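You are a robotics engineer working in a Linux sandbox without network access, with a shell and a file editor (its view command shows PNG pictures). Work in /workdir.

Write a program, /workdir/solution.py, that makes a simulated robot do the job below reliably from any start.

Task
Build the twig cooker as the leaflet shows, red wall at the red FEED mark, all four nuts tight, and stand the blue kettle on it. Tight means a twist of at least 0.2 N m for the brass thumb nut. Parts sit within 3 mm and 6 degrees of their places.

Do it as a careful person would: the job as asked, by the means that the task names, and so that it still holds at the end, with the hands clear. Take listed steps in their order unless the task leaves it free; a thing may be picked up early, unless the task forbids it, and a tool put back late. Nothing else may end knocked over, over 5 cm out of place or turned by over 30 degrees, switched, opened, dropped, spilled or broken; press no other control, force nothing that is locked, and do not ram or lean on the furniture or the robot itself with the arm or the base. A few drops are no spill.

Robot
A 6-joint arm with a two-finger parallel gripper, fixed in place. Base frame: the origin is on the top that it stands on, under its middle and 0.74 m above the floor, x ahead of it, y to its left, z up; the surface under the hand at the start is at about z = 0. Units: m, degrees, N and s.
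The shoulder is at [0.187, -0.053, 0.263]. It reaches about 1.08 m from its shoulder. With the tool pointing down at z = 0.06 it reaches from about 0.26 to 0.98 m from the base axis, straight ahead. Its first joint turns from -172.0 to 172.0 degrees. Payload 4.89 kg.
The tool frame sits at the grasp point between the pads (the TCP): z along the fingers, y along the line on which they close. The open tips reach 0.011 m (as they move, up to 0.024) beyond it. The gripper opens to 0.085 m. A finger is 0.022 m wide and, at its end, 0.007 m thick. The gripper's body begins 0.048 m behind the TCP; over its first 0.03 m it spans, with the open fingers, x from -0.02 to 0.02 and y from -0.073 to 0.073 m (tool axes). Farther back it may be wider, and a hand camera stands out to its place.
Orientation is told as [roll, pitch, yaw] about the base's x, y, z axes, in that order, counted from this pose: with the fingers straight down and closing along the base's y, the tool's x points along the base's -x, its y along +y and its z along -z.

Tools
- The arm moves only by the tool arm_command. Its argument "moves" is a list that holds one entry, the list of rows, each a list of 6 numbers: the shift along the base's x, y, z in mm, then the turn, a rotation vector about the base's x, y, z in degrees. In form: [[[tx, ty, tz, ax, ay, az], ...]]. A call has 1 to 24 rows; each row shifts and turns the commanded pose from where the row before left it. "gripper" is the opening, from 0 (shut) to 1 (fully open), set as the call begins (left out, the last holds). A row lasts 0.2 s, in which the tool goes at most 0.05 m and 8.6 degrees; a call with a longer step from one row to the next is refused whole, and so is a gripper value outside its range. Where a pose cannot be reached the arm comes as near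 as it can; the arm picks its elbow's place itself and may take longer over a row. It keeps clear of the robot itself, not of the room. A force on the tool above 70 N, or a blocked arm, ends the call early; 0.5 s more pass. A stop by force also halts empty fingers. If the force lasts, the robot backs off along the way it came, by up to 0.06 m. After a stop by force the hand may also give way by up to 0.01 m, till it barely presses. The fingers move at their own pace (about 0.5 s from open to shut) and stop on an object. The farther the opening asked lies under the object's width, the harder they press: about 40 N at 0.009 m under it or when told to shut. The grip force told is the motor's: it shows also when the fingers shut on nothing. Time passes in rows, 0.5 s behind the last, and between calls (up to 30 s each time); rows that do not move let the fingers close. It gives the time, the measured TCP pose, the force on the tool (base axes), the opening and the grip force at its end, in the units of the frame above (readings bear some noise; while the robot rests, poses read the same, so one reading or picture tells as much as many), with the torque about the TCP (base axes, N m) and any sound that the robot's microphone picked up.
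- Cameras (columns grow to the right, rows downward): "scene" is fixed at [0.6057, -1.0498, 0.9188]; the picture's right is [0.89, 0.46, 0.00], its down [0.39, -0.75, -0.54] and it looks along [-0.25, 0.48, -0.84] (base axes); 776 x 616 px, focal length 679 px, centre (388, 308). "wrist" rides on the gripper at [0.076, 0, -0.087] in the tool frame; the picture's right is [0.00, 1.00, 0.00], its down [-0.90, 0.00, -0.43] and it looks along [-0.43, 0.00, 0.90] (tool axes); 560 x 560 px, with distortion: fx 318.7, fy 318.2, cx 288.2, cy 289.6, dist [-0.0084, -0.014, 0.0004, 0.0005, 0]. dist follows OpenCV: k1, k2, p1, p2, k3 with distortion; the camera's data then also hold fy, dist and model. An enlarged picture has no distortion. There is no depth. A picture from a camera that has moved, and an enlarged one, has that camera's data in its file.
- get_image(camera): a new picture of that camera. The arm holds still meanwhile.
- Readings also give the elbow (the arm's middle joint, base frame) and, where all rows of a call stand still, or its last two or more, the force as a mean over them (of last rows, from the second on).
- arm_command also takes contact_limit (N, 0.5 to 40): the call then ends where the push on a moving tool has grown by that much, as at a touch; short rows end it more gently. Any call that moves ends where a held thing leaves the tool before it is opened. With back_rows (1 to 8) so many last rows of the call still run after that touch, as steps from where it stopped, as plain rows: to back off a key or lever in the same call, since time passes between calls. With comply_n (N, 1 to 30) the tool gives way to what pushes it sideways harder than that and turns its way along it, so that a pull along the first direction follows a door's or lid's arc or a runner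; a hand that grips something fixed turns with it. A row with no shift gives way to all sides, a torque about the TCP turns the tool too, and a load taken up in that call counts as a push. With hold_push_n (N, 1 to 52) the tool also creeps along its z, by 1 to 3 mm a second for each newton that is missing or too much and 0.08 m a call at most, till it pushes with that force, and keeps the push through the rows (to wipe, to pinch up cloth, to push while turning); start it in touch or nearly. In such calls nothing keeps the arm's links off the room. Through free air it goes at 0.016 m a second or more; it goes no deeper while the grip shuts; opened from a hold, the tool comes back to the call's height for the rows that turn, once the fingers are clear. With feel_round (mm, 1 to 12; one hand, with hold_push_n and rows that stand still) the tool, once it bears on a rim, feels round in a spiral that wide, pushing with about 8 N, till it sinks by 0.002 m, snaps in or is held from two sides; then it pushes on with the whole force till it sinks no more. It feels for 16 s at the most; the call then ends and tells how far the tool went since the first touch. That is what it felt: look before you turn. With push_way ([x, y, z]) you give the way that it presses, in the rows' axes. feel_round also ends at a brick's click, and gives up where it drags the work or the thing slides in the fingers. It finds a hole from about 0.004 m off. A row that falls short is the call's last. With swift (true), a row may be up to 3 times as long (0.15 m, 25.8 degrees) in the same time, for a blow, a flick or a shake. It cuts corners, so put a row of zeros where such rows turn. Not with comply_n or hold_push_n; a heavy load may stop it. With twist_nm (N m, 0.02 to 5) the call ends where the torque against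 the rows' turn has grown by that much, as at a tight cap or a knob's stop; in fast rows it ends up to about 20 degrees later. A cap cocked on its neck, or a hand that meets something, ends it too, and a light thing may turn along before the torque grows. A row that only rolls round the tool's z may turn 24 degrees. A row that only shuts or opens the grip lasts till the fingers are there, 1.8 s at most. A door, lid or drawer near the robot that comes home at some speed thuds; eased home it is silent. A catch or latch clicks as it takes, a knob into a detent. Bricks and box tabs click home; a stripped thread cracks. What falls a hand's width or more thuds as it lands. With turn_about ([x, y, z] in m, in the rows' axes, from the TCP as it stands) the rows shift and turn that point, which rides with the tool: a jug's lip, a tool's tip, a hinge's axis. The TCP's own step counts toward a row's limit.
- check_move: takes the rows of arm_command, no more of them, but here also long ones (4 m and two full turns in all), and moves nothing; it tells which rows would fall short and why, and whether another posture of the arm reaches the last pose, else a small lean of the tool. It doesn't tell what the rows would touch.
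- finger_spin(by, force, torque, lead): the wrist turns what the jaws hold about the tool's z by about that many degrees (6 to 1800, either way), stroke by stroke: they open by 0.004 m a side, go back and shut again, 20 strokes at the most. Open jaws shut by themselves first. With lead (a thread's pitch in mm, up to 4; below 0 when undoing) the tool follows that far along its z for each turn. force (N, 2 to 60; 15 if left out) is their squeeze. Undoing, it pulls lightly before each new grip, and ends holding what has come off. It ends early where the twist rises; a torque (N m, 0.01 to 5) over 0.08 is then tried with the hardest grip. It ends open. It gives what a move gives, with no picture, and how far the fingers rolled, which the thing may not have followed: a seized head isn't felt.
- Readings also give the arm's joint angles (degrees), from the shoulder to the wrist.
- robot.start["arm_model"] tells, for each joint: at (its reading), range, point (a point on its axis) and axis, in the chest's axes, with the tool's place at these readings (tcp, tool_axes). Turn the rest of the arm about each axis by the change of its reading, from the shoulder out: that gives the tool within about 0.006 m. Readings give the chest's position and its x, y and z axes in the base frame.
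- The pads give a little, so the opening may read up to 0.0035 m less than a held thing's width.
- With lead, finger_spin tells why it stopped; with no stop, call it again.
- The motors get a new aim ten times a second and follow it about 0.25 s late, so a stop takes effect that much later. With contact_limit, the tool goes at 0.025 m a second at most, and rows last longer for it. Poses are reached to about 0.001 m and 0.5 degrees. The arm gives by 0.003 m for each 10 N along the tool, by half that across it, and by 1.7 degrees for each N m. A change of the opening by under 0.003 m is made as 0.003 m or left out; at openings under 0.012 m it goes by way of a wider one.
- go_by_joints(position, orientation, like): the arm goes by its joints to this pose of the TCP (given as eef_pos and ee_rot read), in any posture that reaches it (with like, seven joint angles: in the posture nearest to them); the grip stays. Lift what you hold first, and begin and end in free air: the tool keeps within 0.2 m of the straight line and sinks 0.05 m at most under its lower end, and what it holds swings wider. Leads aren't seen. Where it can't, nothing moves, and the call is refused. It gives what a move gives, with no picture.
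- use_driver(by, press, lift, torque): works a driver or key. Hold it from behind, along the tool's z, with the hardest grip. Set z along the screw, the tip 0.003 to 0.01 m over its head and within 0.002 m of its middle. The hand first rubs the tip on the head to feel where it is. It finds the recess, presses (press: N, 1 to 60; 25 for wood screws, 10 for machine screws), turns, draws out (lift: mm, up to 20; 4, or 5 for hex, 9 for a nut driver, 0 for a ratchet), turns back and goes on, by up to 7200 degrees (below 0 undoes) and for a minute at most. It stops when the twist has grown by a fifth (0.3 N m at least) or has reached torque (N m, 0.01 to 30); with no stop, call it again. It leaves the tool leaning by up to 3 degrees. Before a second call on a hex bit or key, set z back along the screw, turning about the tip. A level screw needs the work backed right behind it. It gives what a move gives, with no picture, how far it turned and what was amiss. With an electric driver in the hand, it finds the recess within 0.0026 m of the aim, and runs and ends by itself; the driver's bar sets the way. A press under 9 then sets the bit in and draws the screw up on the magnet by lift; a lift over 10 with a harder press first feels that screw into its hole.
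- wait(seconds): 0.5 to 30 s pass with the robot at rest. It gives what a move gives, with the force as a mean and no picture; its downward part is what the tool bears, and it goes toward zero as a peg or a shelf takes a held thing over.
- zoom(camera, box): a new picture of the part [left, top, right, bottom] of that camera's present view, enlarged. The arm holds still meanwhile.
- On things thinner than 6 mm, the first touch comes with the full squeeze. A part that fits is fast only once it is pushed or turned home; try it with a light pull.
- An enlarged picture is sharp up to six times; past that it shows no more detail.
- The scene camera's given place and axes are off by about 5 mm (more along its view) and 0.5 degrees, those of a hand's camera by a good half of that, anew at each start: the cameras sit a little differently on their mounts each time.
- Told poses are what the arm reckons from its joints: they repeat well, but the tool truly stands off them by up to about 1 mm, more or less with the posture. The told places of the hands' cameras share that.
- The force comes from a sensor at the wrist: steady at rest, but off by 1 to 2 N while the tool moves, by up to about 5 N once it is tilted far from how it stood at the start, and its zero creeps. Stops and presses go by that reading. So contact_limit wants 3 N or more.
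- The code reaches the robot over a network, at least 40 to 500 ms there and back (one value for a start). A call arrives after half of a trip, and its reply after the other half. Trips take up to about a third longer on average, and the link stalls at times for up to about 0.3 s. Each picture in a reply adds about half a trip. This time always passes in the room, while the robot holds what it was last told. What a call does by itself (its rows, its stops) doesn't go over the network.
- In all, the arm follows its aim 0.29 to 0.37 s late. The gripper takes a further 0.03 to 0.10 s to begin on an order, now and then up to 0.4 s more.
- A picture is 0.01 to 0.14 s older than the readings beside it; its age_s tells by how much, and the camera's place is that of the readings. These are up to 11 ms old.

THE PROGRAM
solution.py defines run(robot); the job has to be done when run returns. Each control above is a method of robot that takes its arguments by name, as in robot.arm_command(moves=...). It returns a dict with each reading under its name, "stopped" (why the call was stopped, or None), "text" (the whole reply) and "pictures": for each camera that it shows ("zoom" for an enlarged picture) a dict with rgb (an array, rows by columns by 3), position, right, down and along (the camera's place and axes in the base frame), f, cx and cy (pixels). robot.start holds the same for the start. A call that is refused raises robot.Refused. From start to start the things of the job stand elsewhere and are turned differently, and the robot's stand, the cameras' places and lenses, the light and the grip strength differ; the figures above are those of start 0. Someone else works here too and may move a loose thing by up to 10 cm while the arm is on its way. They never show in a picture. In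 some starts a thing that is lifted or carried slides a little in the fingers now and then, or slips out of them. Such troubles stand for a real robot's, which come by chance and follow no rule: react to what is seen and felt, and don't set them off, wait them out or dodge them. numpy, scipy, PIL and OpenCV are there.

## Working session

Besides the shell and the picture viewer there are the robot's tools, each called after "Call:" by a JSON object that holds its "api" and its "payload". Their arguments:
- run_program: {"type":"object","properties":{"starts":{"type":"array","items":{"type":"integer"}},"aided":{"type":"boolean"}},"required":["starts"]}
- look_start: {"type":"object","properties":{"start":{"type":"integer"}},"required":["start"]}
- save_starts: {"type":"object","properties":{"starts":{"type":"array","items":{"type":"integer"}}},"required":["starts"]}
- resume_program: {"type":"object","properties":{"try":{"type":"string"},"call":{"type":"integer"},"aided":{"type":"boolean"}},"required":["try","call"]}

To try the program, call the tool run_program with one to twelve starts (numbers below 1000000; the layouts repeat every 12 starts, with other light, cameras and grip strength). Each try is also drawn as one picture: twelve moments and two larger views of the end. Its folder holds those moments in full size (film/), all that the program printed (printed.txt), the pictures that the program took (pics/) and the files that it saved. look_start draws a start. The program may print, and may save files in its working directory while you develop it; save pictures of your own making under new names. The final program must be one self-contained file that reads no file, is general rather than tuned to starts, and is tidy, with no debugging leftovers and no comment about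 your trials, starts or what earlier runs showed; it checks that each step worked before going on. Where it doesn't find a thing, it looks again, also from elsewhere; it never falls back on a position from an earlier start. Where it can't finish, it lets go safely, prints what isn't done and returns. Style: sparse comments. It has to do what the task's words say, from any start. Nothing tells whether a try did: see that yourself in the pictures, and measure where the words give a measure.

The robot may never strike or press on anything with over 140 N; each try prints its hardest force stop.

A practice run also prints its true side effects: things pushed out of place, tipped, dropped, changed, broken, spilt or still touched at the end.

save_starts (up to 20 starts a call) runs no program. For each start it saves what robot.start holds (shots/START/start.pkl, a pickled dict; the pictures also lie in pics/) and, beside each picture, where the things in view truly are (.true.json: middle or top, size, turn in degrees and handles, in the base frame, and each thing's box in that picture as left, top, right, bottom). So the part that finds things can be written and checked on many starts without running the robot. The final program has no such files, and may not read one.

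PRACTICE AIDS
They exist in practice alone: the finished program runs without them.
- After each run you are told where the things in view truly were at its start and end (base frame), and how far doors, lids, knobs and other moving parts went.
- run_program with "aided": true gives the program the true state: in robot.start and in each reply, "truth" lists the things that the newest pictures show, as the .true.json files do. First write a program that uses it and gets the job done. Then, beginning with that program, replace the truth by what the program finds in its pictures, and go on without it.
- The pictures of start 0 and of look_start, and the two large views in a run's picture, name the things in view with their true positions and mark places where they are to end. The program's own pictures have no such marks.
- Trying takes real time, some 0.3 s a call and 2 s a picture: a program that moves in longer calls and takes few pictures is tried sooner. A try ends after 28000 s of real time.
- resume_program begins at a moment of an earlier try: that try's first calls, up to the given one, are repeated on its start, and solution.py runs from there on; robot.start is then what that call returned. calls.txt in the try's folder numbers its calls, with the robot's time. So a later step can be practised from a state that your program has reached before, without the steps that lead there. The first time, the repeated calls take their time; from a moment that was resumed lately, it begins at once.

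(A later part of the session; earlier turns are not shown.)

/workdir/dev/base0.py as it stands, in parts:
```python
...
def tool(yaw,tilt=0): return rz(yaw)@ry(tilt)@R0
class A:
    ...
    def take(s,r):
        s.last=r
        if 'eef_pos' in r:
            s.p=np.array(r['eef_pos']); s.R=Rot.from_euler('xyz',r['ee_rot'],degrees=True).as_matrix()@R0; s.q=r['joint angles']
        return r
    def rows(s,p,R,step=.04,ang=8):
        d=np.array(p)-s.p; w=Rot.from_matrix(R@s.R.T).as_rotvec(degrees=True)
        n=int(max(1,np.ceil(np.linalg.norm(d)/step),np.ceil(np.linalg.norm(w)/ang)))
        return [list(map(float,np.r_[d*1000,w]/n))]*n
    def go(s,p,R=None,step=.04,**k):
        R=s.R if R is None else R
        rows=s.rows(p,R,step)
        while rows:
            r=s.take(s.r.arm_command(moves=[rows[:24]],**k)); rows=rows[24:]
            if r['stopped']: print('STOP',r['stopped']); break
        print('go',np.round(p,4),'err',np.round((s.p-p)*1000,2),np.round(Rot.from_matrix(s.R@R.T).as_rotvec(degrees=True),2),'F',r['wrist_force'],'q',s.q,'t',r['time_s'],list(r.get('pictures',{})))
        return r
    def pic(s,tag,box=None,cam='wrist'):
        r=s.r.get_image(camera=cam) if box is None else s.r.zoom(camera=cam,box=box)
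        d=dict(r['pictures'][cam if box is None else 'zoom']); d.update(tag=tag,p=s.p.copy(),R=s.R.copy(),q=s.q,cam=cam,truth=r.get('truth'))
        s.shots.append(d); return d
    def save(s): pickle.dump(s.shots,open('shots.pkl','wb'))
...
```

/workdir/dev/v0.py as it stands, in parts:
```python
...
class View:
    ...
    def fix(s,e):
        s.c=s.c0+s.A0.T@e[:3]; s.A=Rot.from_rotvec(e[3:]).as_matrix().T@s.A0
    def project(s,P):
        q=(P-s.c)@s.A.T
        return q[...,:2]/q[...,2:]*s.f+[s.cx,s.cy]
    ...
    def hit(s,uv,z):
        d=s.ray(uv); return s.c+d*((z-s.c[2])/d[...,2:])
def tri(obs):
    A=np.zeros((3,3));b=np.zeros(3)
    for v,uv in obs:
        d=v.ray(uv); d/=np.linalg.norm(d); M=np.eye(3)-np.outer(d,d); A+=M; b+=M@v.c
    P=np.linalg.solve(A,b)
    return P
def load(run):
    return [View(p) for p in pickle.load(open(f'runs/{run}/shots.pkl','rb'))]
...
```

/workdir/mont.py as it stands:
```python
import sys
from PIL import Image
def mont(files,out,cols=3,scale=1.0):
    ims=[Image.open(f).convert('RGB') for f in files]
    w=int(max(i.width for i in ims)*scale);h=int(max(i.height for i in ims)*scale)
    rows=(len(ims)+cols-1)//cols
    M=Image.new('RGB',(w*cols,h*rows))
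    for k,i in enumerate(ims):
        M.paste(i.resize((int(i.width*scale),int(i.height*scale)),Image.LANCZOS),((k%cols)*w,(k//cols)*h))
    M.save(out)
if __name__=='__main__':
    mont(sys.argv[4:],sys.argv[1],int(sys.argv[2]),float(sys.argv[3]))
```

```bash
cd /workdir; cat >> dev/v0.py <<'E'
def rz(a): return Rot.from_euler('z',a,degrees=True).as_matrix()
GREY=(-.7,0,.7); STEEL=(0,0,1); RED=(.7,-.7,0); BRASS=(0,.7,-.7); DARK=(-.5,-.5,0); BRIGHT=(.5,.5,.5); BLUE=(-.7,0,.7)
def line(a,b,out,hue,step=.004,n=None):
    a,b=np.array(a,float),np.array(b,float); L=np.linalg.norm(b-a); n=n or max(1,int(round(L/step)))
    P=a+np.outer((np.arange(n)+.5)/n,b-a)
    return np.c_[P,np.tile(np.r_[(b-a)/n,out,hue],(n,1))]
def ring(x,y,z,r,hue,n=36,eye=None,z2=None):
    a=(np.arange(n)+.5)*2*np.pi/n; o=np.c_[np.cos(a),np.sin(a),0*a]; P=o*r+[x,y,z]
    if z2 is not None: P[((eye-P)*o).sum(1)>0,2]=z2
    return np.c_[P,np.c_[-o[:,1],o[:,0],0*a]*2*np.pi*r/n,o,np.tile(hue,(n,1))]
def rect(x,y,z,hx,hy,hue,n,eye=None,z2=None,f=.95):
    E=[]
    for o in ((1,0),(-1,0),(0,1),(0,-1)):
        m=np.array([x+o[0]*hx,y+o[1]*hy,z]); t=np.array([o[1]*hx,o[0]*hy,0])*f; o3=np.r_[o,0]
        if z2 is not None and (eye-m)@o3>0: m[2]=z2
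        E.append(line(m-t,m+t,o3,hue,n=n[0] if o[1] else n[1]))
    return np.vstack(E)
def tube(a,b,r,hue,eye,n):
    a,b=np.array(a,float),np.array(b,float); o=np.cross(b-a,eye-a); o/=np.linalg.norm(o)
    return np.vstack([line(a+s*r*o,b+s*r*o,s*o,hue,n=n) for s in(1,-1)])
def measure(v,E,R,p,reach,low=1.5):
    P=E[:,:3]@R.T+p; uv=v.project(P); t=v.project(P+E[:,3:6]@R.T*.5)-uv; L=np.linalg.norm(t,axis=1,keepdims=True)+1e-9
    n=t[:,::-1]*[1,-1]/L; n*=np.sign(((v.project(P+E[:,6:9]@R.T*1e-4)-uv)*n).sum(1,keepdims=True))
    r=int(np.ceil(reach)); s=np.arange(-r-4,r+4.01,.5); k=np.linspace(-.8,.8,5)
    G=(uv[:,None,None]+s[None,None,:,None]*n[:,None,None]+k[None,:,None,None]*t[:,None,None]).astype(np.float32).reshape(len(E),-1,2)
    I=cv2.remap(v.img,G[...,0],G[...,1],cv2.INTER_LINEAR,borderMode=cv2.BORDER_REPLICATE).reshape(len(E),5,len(s),3).mean(1)
    g=-2*gaussian_filter1d((I*E[:,None,9:12]).sum(2),1.6,axis=1,order=1)
    h=(g*np.exp(-.5*(s/(reach*.8))**2))[:,8:-8]; j=h.argmax(1)+8; i=np.arange(len(E))
    for _ in range(2): j=np.clip(j+(g[i,j+1]>g[i,j])-(g[i,j-1]>g[i,j]).astype(int),2,len(s)-3)
    a,b,c=g[i,j-1],g[i,j],g[i,j+1]; d=s[j]+.5*np.clip((a-c)/(2*np.minimum(a-2*b+c,-1e-6)),-1,1)
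    H,W=v.img.shape[:2]; ins=(uv>3).all(1)&(uv<[W-4,H-4]).all(1)
    w=np.clip((b-low)/4,0,1)*ins
    return uv+n*d[:,None],n,w,ins
def draw(v,E,R,p,sc=2,m=None):
    im=cv2.resize(np.clip(v.img*1.3,0,255).astype(np.uint8),None,fx=sc,fy=sc,interpolation=cv2.INTER_CUBIC)
    P=E[:,:3]@R.T+p; T=E[:,3:6]@R.T*.3
    for a,b in zip(v.project(P-T),v.project(P+T)):
        cv2.line(im,tuple(map(int,(a+.5)*sc*16-8)),tuple(map(int,(b+.5)*sc*16-8)),(0,255,0),1,cv2.LINE_AA,4)
    return im[...,::-1]
def solve(V,model,x0,sig,names,reaches=(8,5,3,2,2),cam=None):
    """x=[x,y,z,yaw,shape...]; cam: also fit the last six as the camera's mount"""
    x=np.array(x0,float); x0=x.copy(); sig=np.array(sig,float)
    for reach in reaches:
        if cam:
            for v in V: v.fix(x[-6:])
        R=rz(x[3]); eyes=[(v.c-x[:3])@R for v in V]; sh=lambda x:x[4:len(x)-6*bool(cam)]
        M=[measure(v,model(e,*sh(x)),R,x[:3],reach) for v,e in zip(V,eyes)]
        def res(y):
            x=x0+y*sig; r=[]
            for v,e,(uv,n,w,_) in zip(V,eyes,M):
                if cam: v.fix(x[-6:])
                r.append(((v.project(model(e,*sh(x))[:,:3]@rz(x[3]).T+x[:3])-uv)*n).sum(1)*w)
            return np.r_[np.concatenate(r),y*.3]
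        s=least_squares(res,(x-x0)/sig,loss='cauchy',f_scale=reach/4,max_nfev=8); x=x0+s.x*sig
    print('rms',np.median(abs(s.fun[s.fun!=0]))*1.48,' '.join(f'{n}={a*(1 if n=="yaw" else 1000):.2f}' for n,a in zip(['x','y','z','yaw']+names,x)))
    return x
def show(V,model,x,n,out='v/a.png',sc=1.5,cols=3):
    R=rz(x[3]); ims=[draw(v,model((v.c-x[:3])@R,*x[4:4+n]),R,x[:3],sc) for v in V]
    while len(ims)%cols: ims.append(ims[0]*0)
    cv2.imwrite(out,np.vstack([np.hstack(ims[i:i+cols]) for i in range(0,len(ims),cols)]))
E
cat > dev/m2.py <<'E'
import sys; sys.path.insert(0,'dev')
from v0 import *
V=load('005_start0')
def hearth(eye,h,r,zt,rt,lx,ly,lh,zl,bx,by,bh,zs):
    E=[rect(0,ly,zl,lx,lh,RED,(20,6)),rect(0,by,zl-.001,bx,bh,GREY,(20,20),eye,.001)]
    for i in(-1,1):
        for j in(-1,1):
            E.append(tube((i*h,j*h,.119),(i*h,j*h,.127),r,STEEL,eye,3))
            q=ring(i*h,j*h,zt,rt,STEEL,12); E.append(q[((eye-q[:,:3])*q[:,6:9]).sum(1)<-.04])
    return np.vstack(E)
def H(eye,*a):
    E=[rect(0,a[5],a[7],a[4],a[6],RED,(20,6)),rect(0,a[9],a[7]-.001,a[8],a[10],GREY,(20,20),eye,.001)]
    h,r,zt,rt=a[:4]
    for i in(-1,1):
        for j in(-1,1):
            E.append(tube((i*h,j*h,.119),(i*h,j*h,.127),r,STEEL,eye,3))
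            q=ring(i*h,j*h,zt,rt,STEEL,12); E.append(q[(eye[:2]-[i*.066,j*.066])@q[:,6:8].T<-.03])
    return np.vstack(E)
names='h r zt rt lx ly lh zl bx by bh c1 c2 c3 c4 c5 c6'.split()
x0=np.r_[.267,-.517,0,85.3,.066,.003,.129,.0022,.0455,-.0945,.013,.012,.088,-.011,.099,np.load('dev/fix0.npy')]
sig=np.r_[.01,.01,.002,2,[.002]*7,1e-5,[.002]*3,[.004]*3,[.006]*3]
Z=[v for v in V if v.pic['tag']=='hearthz']
x=solve(Z,H,x0,sig,names,cam=True)
solve([v for v in V if v.pic['tag']=='hearth'],H,x,sig,names,cam=True)
np.save('dev/fix0.npy',x[-6:])
for v in V: v.fix(x[-6:])
s2=sig[:-6].copy(); s2[4:]=1e-7
for v in Z: solve([v],H,x[:-6],s2,[])
show([Z[i] for i in (0,3,5,6)],H,x,11,cols=2)
E
python dev/m2.py
```

```text
rms 0.21994197658575126 x=267.85 y=-517.11 z=1.42 yaw=84.99 h=63.37 r=2.91 zt=126.01 rt=1.94 lx=44.04 ly=-90.81 lh=12.82 zl=12.00 bx=85.58 by=-10.87 bh=96.36 c1=1.60 c2=-1.03 c3=12.41 c4=-2.01 c5=1.11 c6=1.93
rms 0.20293781577405953 x=267.65 y=-517.15 z=0.84 yaw=85.05 h=64.03 r=2.84 zt=127.45 rt=1.90 lx=44.58 ly=-91.80 lh=12.98 zl=12.00 bx=86.63 by=-11.07 bh=97.62 c1=1.45 c2=-0.56 c3=9.98 c4=-1.81 c5=1.98 c6=0.46
rms 0.17285289402224427 x=267.90 y=-517.14 z=1.57 yaw=85.00
rms 0.1295982776789638 x=267.78 y=-517.41 z=1.58 yaw=85.04
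rms 0.12368035341373672 x=267.78 y=-516.89 z=1.51 yaw=84.96
rms 0.14729701052493793 x=267.83 y=-517.09 z=1.36 yaw=84.97
rms 0.1130372515922127 x=267.99 y=-517.12 z=1.19 yaw=85.00
rms 0.2656106253805461 x=267.73 y=-517.06 z=1.60 yaw=84.95
rms 0.1191625048074496 x=267.87 y=-516.98 z=1.33 yaw=85.03
```

View /workdir/v/a.png

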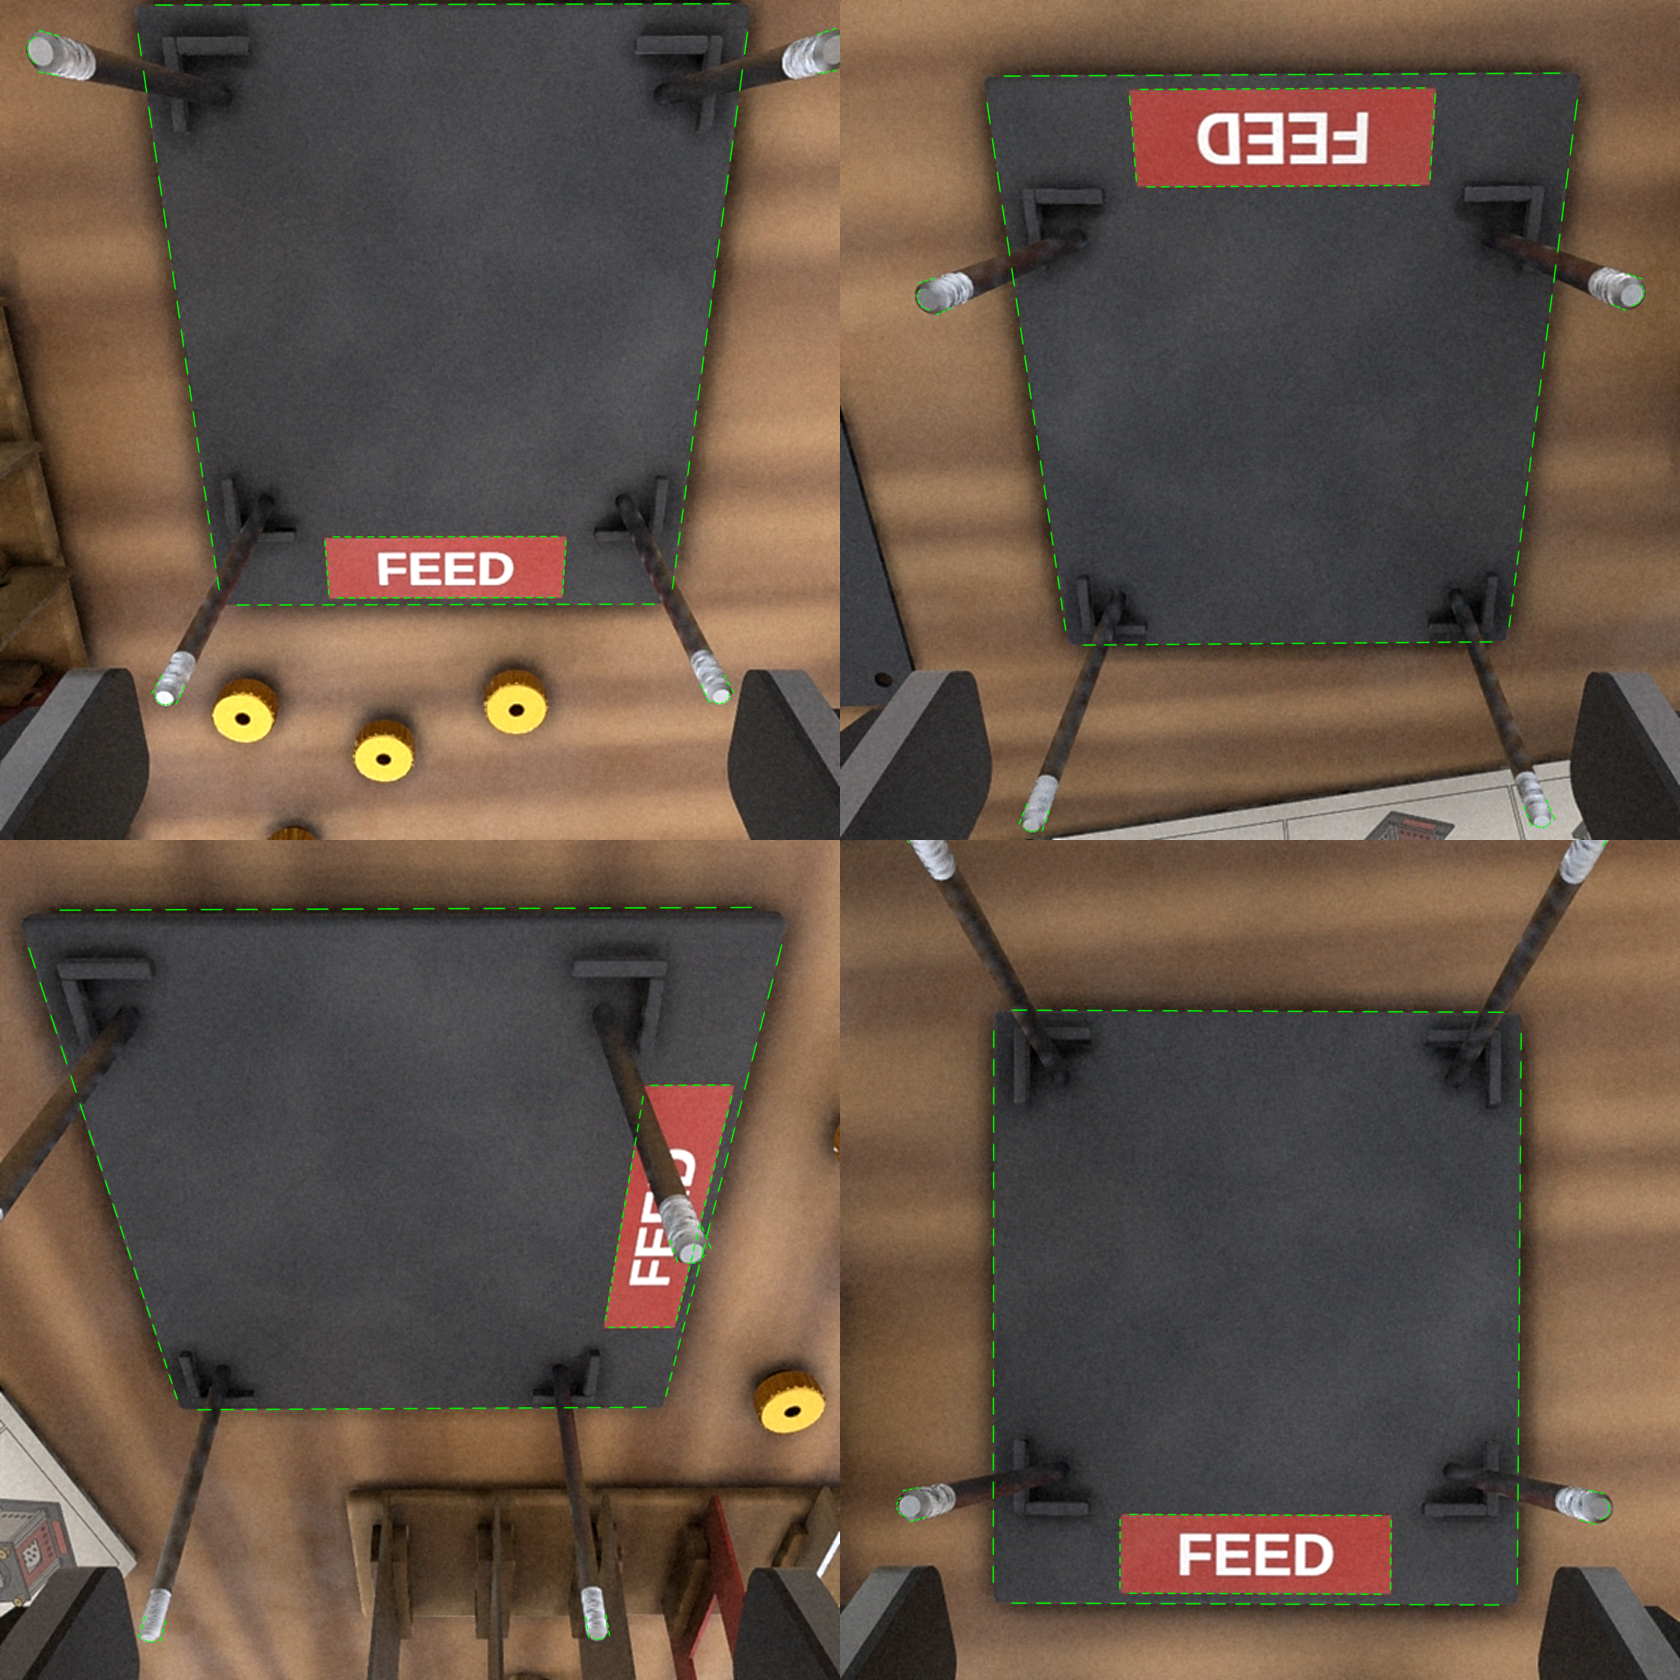

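```bash
cd /workdir; cat > dev/m3.py <<'E'
import sys; sys.path.insert(0,'dev')
from v0 import *
V=load('005_start0')
def H(eye,*a):
    E=[rect(0,a[5],a[7],a[4],a[6],RED,(20,6)),rect(0,a[9],a[11],a[8],a[10],GREY,(20,20),eye,a[12])]
    h,r,zt,rt=a[:4]
    for i in(-1,1):
        for j in(-1,1):
            E.append(tube((i*h,j*h,.119),(i*h,j*h,.127),r,STEEL,eye,3))
            q=ring(i*h,j*h,zt,rt,STEEL,12); E.append(q[(eye[:2]-[i*.066,j*.066])@q[:,6:8].T<-.03])
    return np.vstack(E)
names='h r zt rt lx ly lh zl bx by bh z1 z2 c1 c2 c3 c4 c5 c6'.split()
x0=np.r_[.2678,-.5171,0,85.0,.065,.003,.129,.002,.0452,-.0932,.0131,.012,.088,-.011,.099,.011,.001,.0015,-.001,.005,-.002,.001,.002]
sig=np.r_[.01,.01,.002,2,1e-7,[.002]*6,1e-5,[.002]*5,[.004]*3,[.006]*3]
Z=[v for v in V if v.pic['tag']=='hearthz']
x=solve(Z,H,x0,sig,names,cam=True)
np.save('dev/fix0.npy',x[-6:])
for v in V: v.fix(x[-6:])
T=lambda t:[v for v in V if v.pic['tag']==t]
def plate(eye,hs,h,rh,ri,zc,ro,t):
    E=[rect(0,0,t,hs,hs,GREY,(20,20),eye,0.)]
    for i in(-1,1):
        for j in(-1,1):
            q=ring(i*h,j*h,t,rh,np.negative(GREY),12); E.append(q[(eye[:2]-[i*.066,j*.066])@q[:,6:8].T>0])
    q=ring(0,0,zc,ri,np.negative(GREY),48); q[(eye[:2]-q[:,6:8]*.04)@np.eye(2)[0]*0+((eye[:2]-q[:,6:8]*.04)*q[:,6:8]).sum(1)<0,2]=0; E.append(q)
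    E.append(ring(0,0,zc,ro,BRIGHT,48))
    return np.vstack(E)
x=solve(T('plate'),plate,[.239,-.276,0,87,.078,.065,.004,.04,.019,.045,.003],[.003,.003,.002,2]+[.002]*7,'hs h rh ri zc ro t'.split())
show(T('plate'),plate,x,7,'v/a.png',1.2)
def pan(eye,r,h,ri):
    return np.vstack([ring(0,0,h,r,GREY,48,eye,0.),ring(0,0,h,ri,np.negative(BRIGHT),48)])
x=solve(T('pan'),pan,[.446,-.292,0,0,.058,.024,.055],[.003,.003,.002,1e-6]+[.002]*3,'r h ri'.split())
def grate(eye,r,h,r1,r2,rh,hz,hr):
    E=[ring(0,0,h,r,STEEL,48)]
    for n,rr in((14,r1),(8,r2)):
        for k in range(n):
            a=2*np.pi*k/n; E.append(ring(rr*np.cos(a),rr*np.sin(a),h,rh,np.negative(STEEL),8))
    E.append(ring(0,0,hz,hr,np.negative(STEEL),24))
    return np.vstack(E)
x=solve(T('grate'),grate,[.448,-.118,0,95,.058,.007,.041,.026,.0042,.027,.0105],[.003,.003,1e-6,3]+[.002]*7,'r h r1 r2 rh hz hr'.split())
show(T('grate'),grate,x,7,'v/b.png',1.2)
def nut(eye,r,h,rh): return np.vstack([ring(0,0,h,r,BRASS,36),ring(0,0,h,rh,DARK,16)])
x=solve(T('nut'),nut,[.503,-.608,0,0,.012,.018,.003],[.003,.003,1e-6,1e-6]+[.002]*3,'r h rh'.split(),(15,8,4,3))
def bar(eye,l,t,h): return rect(0,0,h,l,t,STEEL,(24,1),f=.9)
x=solve(T('bars'),bar,[.444,-.731,0,86,.06,.0015,.034],[.003,.003,1e-6,2]+[.002]*3,'l t h'.split())
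def bar2(eye,l,t,h,n): return np.vstack([bar(eye,l,t,h),rect(0,0,h,n,t,np.negative(STEEL),(0,1),f=.6)[:2]])
x=solve(T('bars'),bar2,[.4935,-.735,0,86,.06,.0015,.034,.0025],[.003,.003,1e-6,2]+[.002]*4,'l t h n'.split())
x=solve(T('walls'),bar,[.343,-.723,0,86,.058,.001,.109],[.003,.003,1e-6,2]+[.002]*3,'l t h'.split())
def post(eye,a,b,h,g,d):
    E=[rect(0,0,h,b,b,np.negative(STEEL),(3,3),f=.8)]
    for k in range(4):
        e=np.vstack([line((a,s*(g+.001),h),(a,s*(a-.001),h),(1,0,0),STEEL,n=2) for s in(1,-1)]+[line((a-.0008,s*g,h),(d+.0008,s*g,h),(0,-s,0),STEEL,n=1) for s in(1,-1)]+[line((d,-.001,h),(d,.001,h),(1,0,0),STEEL,n=1)])
        E.append(np.c_[(e[:,:9].reshape(-1,3)@rz(90*k).T).reshape(-1,9),e[:,9:]])
    return np.vstack(E)
for c in ([.353,-.955],[.377,-.911],[.292,-.922],[.315,-.878]):
    x=solve(T('posts'),post,c+[0,62,.01,.0037,.112,.002,.0065],[.003,.003,1e-6,2]+[.002]*5,'a b h g d'.split())
show(T('posts'),post,x,5,'v/c.png',1.5,2)
# kettle and stand
k=T('kettle'); np.set_printoptions(precision=4,suppress=True)
for n,a,b in (('stand top corner',(517,472),(483,479)),('stand bottom corner',(497,422),(470,410)),('leg foot',(312,146),(301,199)),('knob',(262,258),(254,314)),('grip near',(295,250),(283,357)),('grip far',(240,368),(228,439)),('spout',(203,378),(190,370))):
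    P=tri([(k[0],a),(k[1],b)]); print(n,P,k[0].project(P)-a)
print(k[0].hit((0,418),.12),k[0].hit((480,559),.12))
E
python dev/m3.py; python mont.py v/d.png 1 0.8 v/a.png v/b.png
```

```text
rms 0.19677090901954067 x=267.41 y=-517.04 z=0.44 yaw=84.90 h=65.00 r=2.99 zt=128.72 rt=2.07 lx=45.18 ly=-93.10 lh=13.15 zl=12.00 bx=88.12 by=-11.06 bh=99.16 z1=10.03 z2=5.29 c1=1.62 c2=-0.10 c3=6.56 c4=-1.63 c5=0.90 c6=3.46
rms 0.3689755650648746 x=240.35 y=-276.81 z=-0.08 yaw=86.48 hs=78.24 h=65.06 rh=3.54 ri=41.67 zc=18.55 ro=45.96 t=2.06
rms 0.43017168759407765 x=446.67 y=-292.84 z=0.36 yaw=-0.00 r=57.64 h=23.50 ri=54.80
rms 0.4063368694813452 x=448.54 y=-118.49 z=0.00 yaw=94.44 r=57.97 h=8.97 r1=41.01 r2=25.98 rh=4.17 hz=26.94 hr=10.89
rms 1.1990367774372024 x=503.50 y=-608.37 z=0.00 yaw=0.00 r=12.13 h=18.43 rh=3.32
rms 0.5095144765718401 x=444.77 y=-731.46 z=0.00 yaw=85.12 l=60.01 t=1.46 h=34.10
rms 0.38216882920696466 x=494.55 y=-735.61 z=0.00 yaw=85.09 l=60.02 t=1.51 h=34.20 n=3.36
rms 0.1411749371427965 x=341.73 y=-723.58 z=-0.00 yaw=85.12 l=58.53 t=1.06 h=108.58
rms 0.3313250068540771 x=353.34 y=-956.51 z=-0.00 yaw=61.20 a=10.02 b=3.24 h=111.90 g=1.57 d=6.14
rms 0.35536607696446293 x=377.43 y=-912.42 z=0.00 yaw=61.27 a=10.02 b=3.25 h=112.08 g=1.59 d=6.13
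rms 0.369240441633945 x=291.69 y=-922.88 z=-0.00 yaw=61.14 a=10.02 b=3.27 h=111.59 g=1.66 d=6.12
rms 0.5212611504491744 x=315.85 y=-878.74 z=-0.00 yaw=61.25 a=10.01 b=3.27 h=111.79 g=1.59 d=6.11
stand top corner [ 0.1521 -0.2147  0.1024] [-0.1517  0.0056]
stand bottom corner [ 0.1511 -0.2158  0.0685] [-0.2326  0.0112]
leg foot [ 0.2491 -0.1194  0.0549] [-1.0521  0.0309]
knob [ 0.2112 -0.1084  0.0769] [ 2.1455 -0.0347]
grip near [ 0.2297 -0.115   0.1084] [-0.2184  0.004 ]
grip far [ 0.1862 -0.1042  0.1141] [-0.49   -0.0021]
spout [ 0.1434 -0.094   0.056 ] [-1.4613 -0.0295]
[ 0.1564 -0.0269  0.12  ] [ 0.1241 -0.2043  0.12  ]
```

View /workdir/v/d.png

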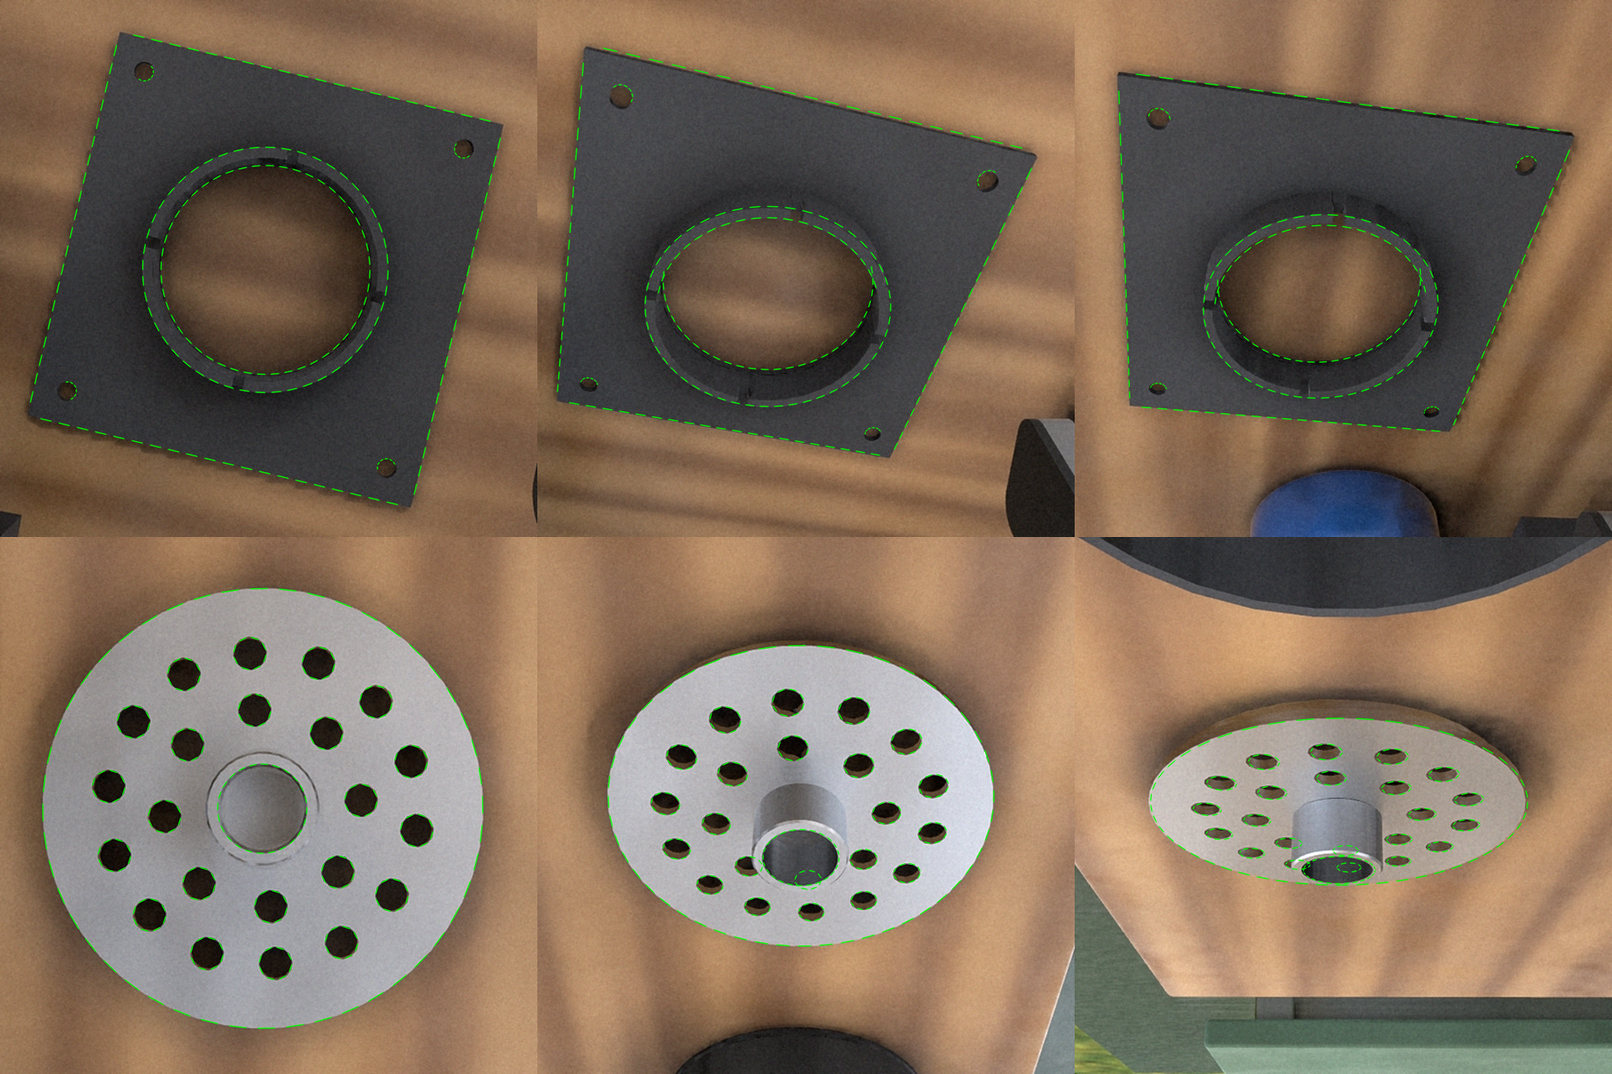

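```bash
cd /workdir; cat > dev/e3.py <<'E'
def run(robot):
    a=A(robot)
    a.go([-0.0358,-0.5777,0.42])
    a.go([0.3,-0.55,0.35],tool(0))
    a.go([0.28,-0.52,0.3],tool(0))
    c=a.p.copy()*1000
    def raw(rows,**k):
        nonlocal c
        r=a.take(robot.arm_command(moves=[rows],**k)); c=c+np.sum(rows,0)[:3]; print(rows[0][:3],len(rows),list(k),'pos',np.round(a.p*1000-[280,-520,300],1),'err',np.round(a.p*1000-c,1),r['ee_rot'],r['time_s'])
    for i in range(6): raw([[0,0,-1,0,0,0]])
    for i in range(6): raw([[0,0,-3,0,0,0]])
    for i in range(6): raw([[0,0,-1,0,0,0]]*4,contact_limit=5)
    for i in range(6): raw([[0,0,-.3,0,0,0]]*10)
    for i in range(6): raw([[0,0,-3,0,0,0]]+[[0]*6]*4)
    for i in range(6): raw([[0,0,0,0,0,0]]*2,hold_push_n=3); raw([[0,0,10,0,0,0]])
    for i in range(12): raw([[0,.1,0,0,0,0]])
    for i in range(12): raw([[0,-.1,0,0,0,0]])
    for i in range(4): raw([[0,0,0,0,0,0]],comply_n=3); 
    a.go([0.28,-0.52,0.3],tool(0))
    for g in (1,.8,.6,.4,.3,.2,.1,.05,0):
        r=robot.arm_command(moves=[[[0]*6]],gripper=g); print(g,r['grip_width'],r['gripper_force'],r['time_s'])
        if g in(1,.6,.3,0): a.pic('grip')
    a.save()
E
cat dev/base0.py dev/e3.py > solution.py
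cat > dev/m4.py <<'E'
import sys; sys.path.insert(0,'dev')
from v0 import *
V=[v for v in load('004_start0') if v.pic['tag']=='hand']
for v in V:
    R,p=v.pic['R'],v.pic['p']; v.c=(v.c-p)@R; v.A=v.A@R
ims=[]
def boxe(lo,hi):
    E=[]
    for k in range(3):
        for i in (0,1):
            for j in (0,1):
                a=np.array(lo,float); o=[m for m in range(3) if m!=k]; a[o[0]]=(lo,hi)[i][o[0]]; a[o[1]]=(lo,hi)[j][o[1]]; b=a.copy(); b[k]=hi[k]; E.append(line(a,b,(1,0,0),RED,.003))
    return np.vstack(E)
E=np.vstack([boxe((-.06,-.017,-.11),(-.03,.017,-.055)),boxe((.066,-.012,-.115),(.095,.012,-.085)),boxe((-.02,-.073,-.078),(.02,.073,-.048)),boxe((-.011,-.05,-.025),(.011,.05,.011))])
ims=[draw(v,E,np.eye(3),np.zeros(3),1.3)[:600,100:800] for v in V]
cv2.imwrite('v/a.png',np.vstack([np.hstack(ims[:2]),np.hstack(ims[2:])]))
E
python dev/m4.py
```

```text
(no output)
```

Call:
{"api": "run_program", "payload": {"starts": [0]}}

```text
start 0: the program ran to its end; ended at 105 s after 87 calls; force stops 0; side effects: none; picture: runs/006_start0/film.png
truly, at the start (base frame, m): cooker hearth middle [0.278, -0.517, 0.065], turned 85.0 degrees; grooved post middle [0.353, -0.955, 0.062], turned 62.0 degrees; grooved post middle [0.377, -0.911, 0.062], turned 62.0 degrees; grooved post middle [0.292, -0.922, 0.062], turned 62.0 degrees; grooved post middle [0.315, -0.878, 0.062], turned 62.0 degrees; feed wall middle [0.393, -0.727, 0.06], turned 86.0 degrees; vented wall middle [0.343, -0.723, 0.06], turned 86.0 degrees; vented wall middle [0.293, -0.719, 0.06], turned 86.0 degrees; vented wall middle [0.243, -0.715, 0.06], turned 86.0 degrees; ash pan middle [0.446, -0.292, 0.012], turned 84.0 degrees; fire grate middle [0.448, -0.118,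 0.014], turned 95.0 degrees; top plate middle [0.239, -0.276, 0.01], turned 87.0 degrees; pot bar middle [0.493, -0.735, 0.022], turned 86.0 degrees; pot bar middle [0.444, -0.731, 0.022], turned 86.0 degrees; blue billy kettle middle [0.198, -0.107, 0.06], turned 167.0 degrees; brass thumb nut middle [0.503, -0.608, 0.009], turned 83.0 degrees
truly, at the end (base frame, m): cooker hearth middle [0.278, -0.517, 0.065], turned 85.0 degrees; grooved post middle [0.353, -0.955, 0.062], turned 62.0 degrees; grooved post middle [0.377, -0.911, 0.062], turned 62.0 degrees; grooved post middle [0.292, -0.922, 0.062], turned 62.0 degrees; grooved post middle [0.315, -0.878, 0.062], turned 62.0 degrees; feed wall middle [0.393, -0.727, 0.06], turned 86.0 degrees; vented wall middle [0.343, -0.723, 0.06], turned 86.0 degrees; vented wall middle [0.293, -0.719, 0.06], turned 86.0 degrees; vented wall middle [0.243, -0.715, 0.06], turned 86.0 degrees; ash pan middle [0.446, -0.292, 0.012], turned 84.0 degrees; fire grate middle [0.448, -0.118, 0.014], turned 95.0 degrees; top plate middle [0.239, -0.276, 0.01], turned 87.0 degrees; pot bar middle [0.493, -0.735, 0.022], turned 86.0 degrees; pot bar middle [0.444, -0.731, 0.022], turned 86.0 degrees; blue billy kettle middle [0.198, -0.107, 0.06], turned 167.0 degrees; brass thumb nut middle [0.503, -0.608, 0.009], turned 83.0 degrees
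] 1 [] pos [ -0.5   0.4 -40.3] err [ -1.1   0.5 -15.6] [0.0, 0.0, 0.0] 69.6
[0, 0.1, 0] 1 [] pos [ -0.5   0.4 -40.3] err [ -1.1   0.4 -15.6] [0.0, 0.0, 0.0] 70.5
[0, 0.1, 0] 1 [] pos [ -0.5   0.4 -40.3] err [ -1.1   0.3 -15.6] [0.0, 0.0, 0.0] 71.5
[0, 0.1, 0] 1 [] pos [  0.5   0.9 -40.4] err [ -0.1   0.7 -15.7] [0.0, 0.0, 0.0] 72.4
[0, 0.1, 0] 1 [] pos [  0.5   0.9 -40.3] err [ -0.1   0.6 -15.6] [0.0, 0.0, 0.0] 73.4
[0, 0.1, 0] 1 [] pos [  0.    1.7 -40.5] err [ -0.6   1.3 -15.8] [0.0, 0.0, 0.0] 74.3
[0, 0.1, 0] 1 [] pos [  0.    1.7 -40.4] err [ -0.6   1.2 -15.7] [0.0, 0.0, 0.0] 75.3
[0, 0.1, 0] 1 [] pos [  0.    1.7 -40.4] err [ -0.6   1.1 -15.7] [0.0, 0.0, 0.0] 76.3
[0, 0.1, 0] 1 [] pos [  0.    1.7 -40.4] err [ -0.6   1.  -15.7] [0.0, 0.0, 0.0] 77.2
[0, -0.1, 0] 1 [] pos [  0.    1.7 -40.4] err [ -0.6   1.1 -15.7] [0.0, 0.0, 0.0] 78.2
[0, -0.1, 0] 1 [] pos [  0.    1.7 -40.4] err [ -0.6   1.2 -15.7] [0.0, 0.0, 0.0] 79.2
[0, -0.1, 0] 1 [] pos [  0.    1.7 -40.4] err [ -0.6   1.3 -15.7] [0.0, 0.0, 0.0] 80.1
[0, -0.1, 0] 1 [] pos [  0.    1.7 -40.4] err [ -0.6   1.4 -15.7] [0.0, 0.0, 0.0] 81.1
[0, -0.1, 0] 1 [] pos [  0.    1.7 -40.4] err [ -0.6   1.5 -15.7] [0.0, 0.0, 0.0] 82.0
[0, -0.1, 0] 1 [] pos [  0.    1.7 -40.4] err [ -0.6   1.6 -15.7] [0.0, 0.0, 0.0] 83.0
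[0, -0.1, 0] 1 [] pos [  0.5   0.7 -40.3] err [ -0.1   0.7 -15.6] [0.0, 0.0, 0.0] 83.9
[0, -0.1, 0] 1 [] pos [  0.5   0.7 -40.3] err [ -0.1   0.8 -15.6] [0.0, 0.0, 0.0] 84.9
[0, -0.1, 0] 1 [] pos [  0.5   0.7 -40.3] err [ -0.1   0.9 -15.6] [0.0, 0.0, 0.0] 85.8
[0, -0.1, 0] 1 [] pos [ -0.4   0.4 -40.3] err [ -1.    0.7 -15.6] [0.0, 0.0, 0.0] 86.8
[0, -0.1, 0] 1 [] pos [ -0.4   0.4 -40.3] err [ -1.    0.8 -15.6] [0.0, 0.0, 0.0] 87.8
[0, -0.1, 0] 1 [] pos [ -0.4   0.4 -40.3] err [ -1.    0.9 -15.6] [0.0, 0.0, 0.0] 88.7
[0, 0, 0] 1 ['comply_n'] pos [ -0.4   0.4 -40.3] err [ -1.    0.9 -15.6] [0.0, 0.0, 0.0] 89.7
[0, 0, 0] 1 ['comply_n'] pos [ -0.4   0.4 -40.3] err [ -1.    0.9 -15.6] [0.0, 0.0, 0.0] 90.7
[0, 0, 0] 1 ['comply_n'] pos [ -0.4   0.4 -40.3] err [ -1.    0.9 -15.6] [0.0, 0.0, 0.0] 91.6
[0, 0, 0] 1 ['comply_n'] pos [ -0.4   0.4 -40.3] err [ -1.    0.9 -15.6] [0.0, 0.0, 0.0] 92.6
go [ 0.28 -0.52  0.3 ] err [ 0.1 -0.3 -0.2] [-0.1  0.   0. ] F [-0.2, -0.4, 0.4] q [-80.8, 11.1, 0.0, 99.6, 110.7, 90.0, -80.8] t 93.7 []
1 0.0852 0.0 94.7
0.8 0.0679 0.0 96.0
0.6 0.0512 0.0 97.2
0.4 0.034 0.1 98.5
0.3 0.0252 0.1 99.6
0.2 0.0173 0.0 101.0
0.1 0.0084 0.2 102.1
0.05 0.0053 0.0 103.3
0 0.0 30.7 104.5
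```

```bash
cd /workdir; R=$(ls -d runs/* | tail -1); head -62 $R/printed.txt | cut -c1-170
```

```text
go [-0.0358 -0.5777  0.42  ] err [-0.1 -0.2 -0.2] [-0.1  0.   0. ] F [0.1, 0.2, -0.5] q [-112.6, 10.6, 0.0, 82.1, 92.8, 90.0, -112.7] t 1.2 []
go [ 0.3  -0.55  0.35] err [-0.2  0.4  0.1] [0.  0.1 0. ] F [-0.1, -0.1, -0.9] q [-79.3, 13.9, 0.0, 88.4, 102.3, 90.1, -79.3] t 3.7 []
go [ 0.28 -0.52  0.3 ] err [ 0.6 -0.5 -0.7] [-0.1 -0.1 -0. ] F [-0.1, -0.3, -0.7] q [-80.8, 11.1, 0.0, 99.6, 110.8, 89.9, -80.8] t 4.9 []
[0, 0, -1] 1 [] pos [ 0.5 -0.4 -1.5] err [-0.1  0.1  0.2] [0.0, 0.0, 0.0] 5.8
[0, 0, -1] 1 [] pos [ 0.4 -0.4 -2.5] err [-0.2  0.1  0.2] [0.0, 0.0, 0.0] 6.8
[0, 0, -1] 1 [] pos [ 0.3 -0.3 -3.4] err [-0.3  0.2  0.3] [0.0, 0.0, 0.0] 7.8
[0, 0, -1] 1 [] pos [ 0.4 -0.4 -3.4] err [-0.2  0.1  1.3] [0.0, 0.0, 0.0] 8.7
[0, 0, -1] 1 [] pos [ 0.4 -0.4 -4.7] err [-0.2  0.1  1. ] [0.0, 0.0, 0.0] 9.7
[0, 0, -1] 1 [] pos [ 0.5 -0.5 -6.3] err [-0.1  0.   0.4] [0.0, 0.0, 0.0] 10.7
[0, 0, -3] 1 [] pos [ 0.2 -0.4 -9.4] err [-0.4  0.1  0.3] [0.0, 0.0, 0.0] 11.6
[0, 0, -3] 1 [] pos [  0.   -0.8 -11.9] err [-0.6 -0.3  0.8] [0.0, 0.0, 0.0] 12.6
[0, 0, -3] 1 [] pos [  0.1  -0.6 -15. ] err [-0.5 -0.1  0.7] [0.0, 0.0, 0.0] 13.5
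[0, 0, -3] 1 [] pos [  0.1  -0.4 -18.2] err [-0.5  0.1  0.5] [0.0, 0.0, 0.0] 14.5
[0, 0, -3] 1 [] pos [  0.3  -0.8 -21.3] err [-0.3 -0.3  0.4] [0.0, 0.0, 0.0] 15.4
[0, 0, -3] 1 [] pos [  0.3  -0.7 -24.6] err [-0.3 -0.2  0.1] [0.0, 0.0, 0.0] 16.4
[0, 0, -1] 4 ['contact_limit'] pos [  0.2  -0.5 -28. ] err [-0.4  0.   0.7] [0.0, 0.0, 0.0] 18.0
[0, 0, -1] 4 ['contact_limit'] pos [  0.3  -0.4 -31.7] err [-0.3  0.1  1. ] [0.0, 0.0, 0.0] 19.6
[0, 0, -1] 4 ['contact_limit'] pos [  0.1  -0.8 -35.7] err [-0.5 -0.3  1. ] [0.0, 0.0, 0.0] 21.1
[0, 0, -1] 4 ['contact_limit'] pos [  0.1  -0.7 -40.2] err [-0.5 -0.2  0.5] [0.0, 0.0, 0.0] 22.7
[0, 0, -1] 4 ['contact_limit'] pos [  0.3  -0.5 -44.4] err [-0.3  0.   0.3] [0.0, 0.0, 0.0] 24.3
[0, 0, -1] 4 ['contact_limit'] pos [  0.3  -0.7 -48.4] err [-0.3 -0.2  0.3] [0.0, 0.0, 0.0] 25.8
[0, 0, -0.3] 10 [] pos [  0.3  -0.6 -51.3] err [-0.3 -0.1  0.4] [0.0, 0.0, 0.0] 28.6
[0, 0, -0.3] 10 [] pos [  0.3  -0.6 -53.4] err [-0.3 -0.1  1.3] [0.0, 0.0, 0.0] 31.3
[0, 0, -0.3] 10 [] pos [  0.3  -0.5 -56.7] err [-0.3  0.   1. ] [0.0, 0.0, 0.0] 34.1
[0, 0, -0.3] 10 [] pos [  0.6  -0.5 -59.9] err [0.  0.  0.8] [0.0, 0.0, 0.0] 36.9
[0, 0, -0.3] 10 [] pos [  0.4  -0.7 -62.9] err [-0.2 -0.2  0.8] [0.0, 0.0, 0.0] 39.6
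[0, 0, -0.3] 10 [] pos [  0.6  -0.7 -66.1] err [ 0.  -0.2  0.6] [0.0, 0.0, 0.0] 42.4
[0, 0, -3] 5 [] pos [  0.5  -0.5 -69.1] err [-0.1  0.   0.6] [0.0, 0.0, 0.0] 44.1
[0, 0, -3] 5 [] pos [  0.3   0.2 -72.1] err [-0.3  0.7  0.6] [0.0, 0.0, 0.0] 45.9
[0, 0, -3] 5 [] pos [  0.    0.3 -75.2] err [-0.6  0.8  0.5] [0.0, 0.0, 0.0] 47.6
[0, 0, -3] 5 [] pos [  0.2   0.1 -78.3] err [-0.4  0.6  0.4] [0.0, 0.0, 0.0] 49.4
[0, 0, -3] 5 [] pos [  0.1   0.3 -81.3] err [-0.5  0.8  0.4] [0.0, 0.0, 0.0] 51.1
[0, 0, -3] 5 [] pos [  0.3   0.2 -84.5] err [-0.3  0.7  0.2] [0.0, 0.0, 0.0] 52.9
[0, 0, 0] 2 ['hold_push_n'] pos [  0.2   0.1 -86.6] err [-0.4  0.6 -1.9] [0.0, 0.0, 0.0] 54.1
[0, 0, 10] 1 [] pos [  0.1   0.3 -77. ] err [-0.5  0.8 -2.3] [0.0, 0.0, 0.0] 55.0
[0, 0, 0] 2 ['hold_push_n'] pos [  0.1   0.5 -79.1] err [-0.5  1.  -4.4] [0.0, 0.0, 0.0] 56.2
[0, 0, 10] 1 [] pos [  0.1   0.6 -69.4] err [-0.5  1.1 -4.7] [0.0, 0.0, 0.0] 57.1
[0, 0, 0] 2 ['hold_push_n'] pos [  0.5   0.4 -72.7] err [-0.1  0.9 -8. ] [0.0, 0.0, 0.0] 58.4
[0, 0, 10] 1 [] pos [ -0.6   0.1 -62.6] err [-1.2  0.6 -7.9] [0.0, 0.0, 0.0] 59.4
[0, 0, 0] 2 ['hold_push_n'] pos [ -0.4   0.2 -64.8] err [ -1.    0.7 -10.1] [0.0, 0.0, 0.0] 60.5
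[0, 0, 10] 1 [] pos [ -0.3   0.3 -54.5] err [-0.9  0.8 -9.8] [0.0, 0.0, 0.0] 61.5
[0, 0, 0] 2 ['hold_push_n'] pos [ -0.3   0.2 -57.2] err [ -0.9   0.7 -12.5] [0.0, 0.0, 0.0] 62.6
[0, 0, 10] 1 [] pos [ -0.4   0.3 -47.7] err [ -1.    0.8 -13. ] [0.0, 0.0, 0.0] 63.6
[0, 0, 0] 2 ['hold_push_n'] pos [ -0.4   0.4 -50.9] err [ -1.    0.9 -16.2] [0.0, 0.0, 0.0] 64.8
[0, 0, 10] 1 [] pos [ -0.5   0.4 -40.2] err [ -1.1   0.9 -15.5] [0.0, 0.0, 0.0] 65.7
[0, 0.1, 0] 1 [] pos [ -0.5   0.4 -40.3] err [ -1.1   0.8 -15.6] [0.0, 0.0, 0.0] 66.7
[0, 0.1, 0] 1 [] pos [ -0.5   0.4 -40.3] err [ -1.1   0.7 -15.6] [0.0, 0.0, 0.0] 67.6
[0, 0.1, 0] 1 [] pos [ -0.5   0.4 -40.3] err [ -1.1   0.6 -15.6] [0.0, 0.0, 0.0] 68.6
[0, 0.1, 0] 1 [] pos [ -0.5   0.4 -40.3] err [ -1.1   0.5 -15.6] [0.0, 0.0, 0.0] 69.6
[0, 0.1, 0] 1 [] pos [ -0.5   0.4 -40.3] err [ -1.1   0.4 -15.6] [0.0, 0.0, 0.0] 70.5
[0, 0.1, 0] 1 [] pos [ -0.5   0.4 -40.3] err [ -1.1   0.3 -15.6] [0.0, 0.0, 0.0] 71.5
[0, 0.1, 0] 1 [] pos [  0.5   0.9 -40.4] err [ -0.1   0.7 -15.7] [0.0, 0.0, 0.0] 72.4
[0, 0.1, 0] 1 [] pos [  0.5   0.9 -40.3] err [ -0.1   0.6 -15.6] [0.0, 0.0, 0.0] 73.4
[0, 0.1, 0] 1 [] pos [  0.    1.7 -40.5] err [ -0.6   1.3 -15.8] [0.0, 0.0, 0.0] 74.3
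[0, 0.1, 0] 1 [] pos [  0.    1.7 -40.4] err [ -0.6   1.2 -15.7] [0.0, 0.0, 0.0] 75.3
[0, 0.1, 0] 1 [] pos [  0.    1.7 -40.4] err [ -0.6   1.1 -15.7] [0.0, 0.0, 0.0] 76.3
[0, 0.1, 0] 1 [] pos [  0.    1.7 -40.4] err [ -0.6   1.  -15.7] [0.0, 0.0, 0.0] 77.2
[0, -0.1, 0] 1 [] pos [  0.    1.7 -40.4] err [ -0.6   1.1 -15.7] [0.0, 0.0, 0.0] 78.2
[0, -0.1, 0] 1 [] pos [  0.    1.7 -40.4] err [ -0.6   1.2 -15.7] [0.0, 0.0, 0.0] 79.2
[0, -0.1, 0] 1 [] pos [  0.    1.7 -40.4] err [ -0.6   1.3 -15.7] [0.0, 0.0, 0.0] 80.1
[0, -0.1, 0] 1 [] pos [  0.    1.7 -40.4] err [ -0.6   1.4 -15.7] [0.0, 0.0, 0.0] 81.1
[0, -0.1, 0] 1 [] pos [  0.    1.7 -40.4] err [ -0.6   1.5 -15.7] [0.0, 0.0, 0.0] 82.0
```

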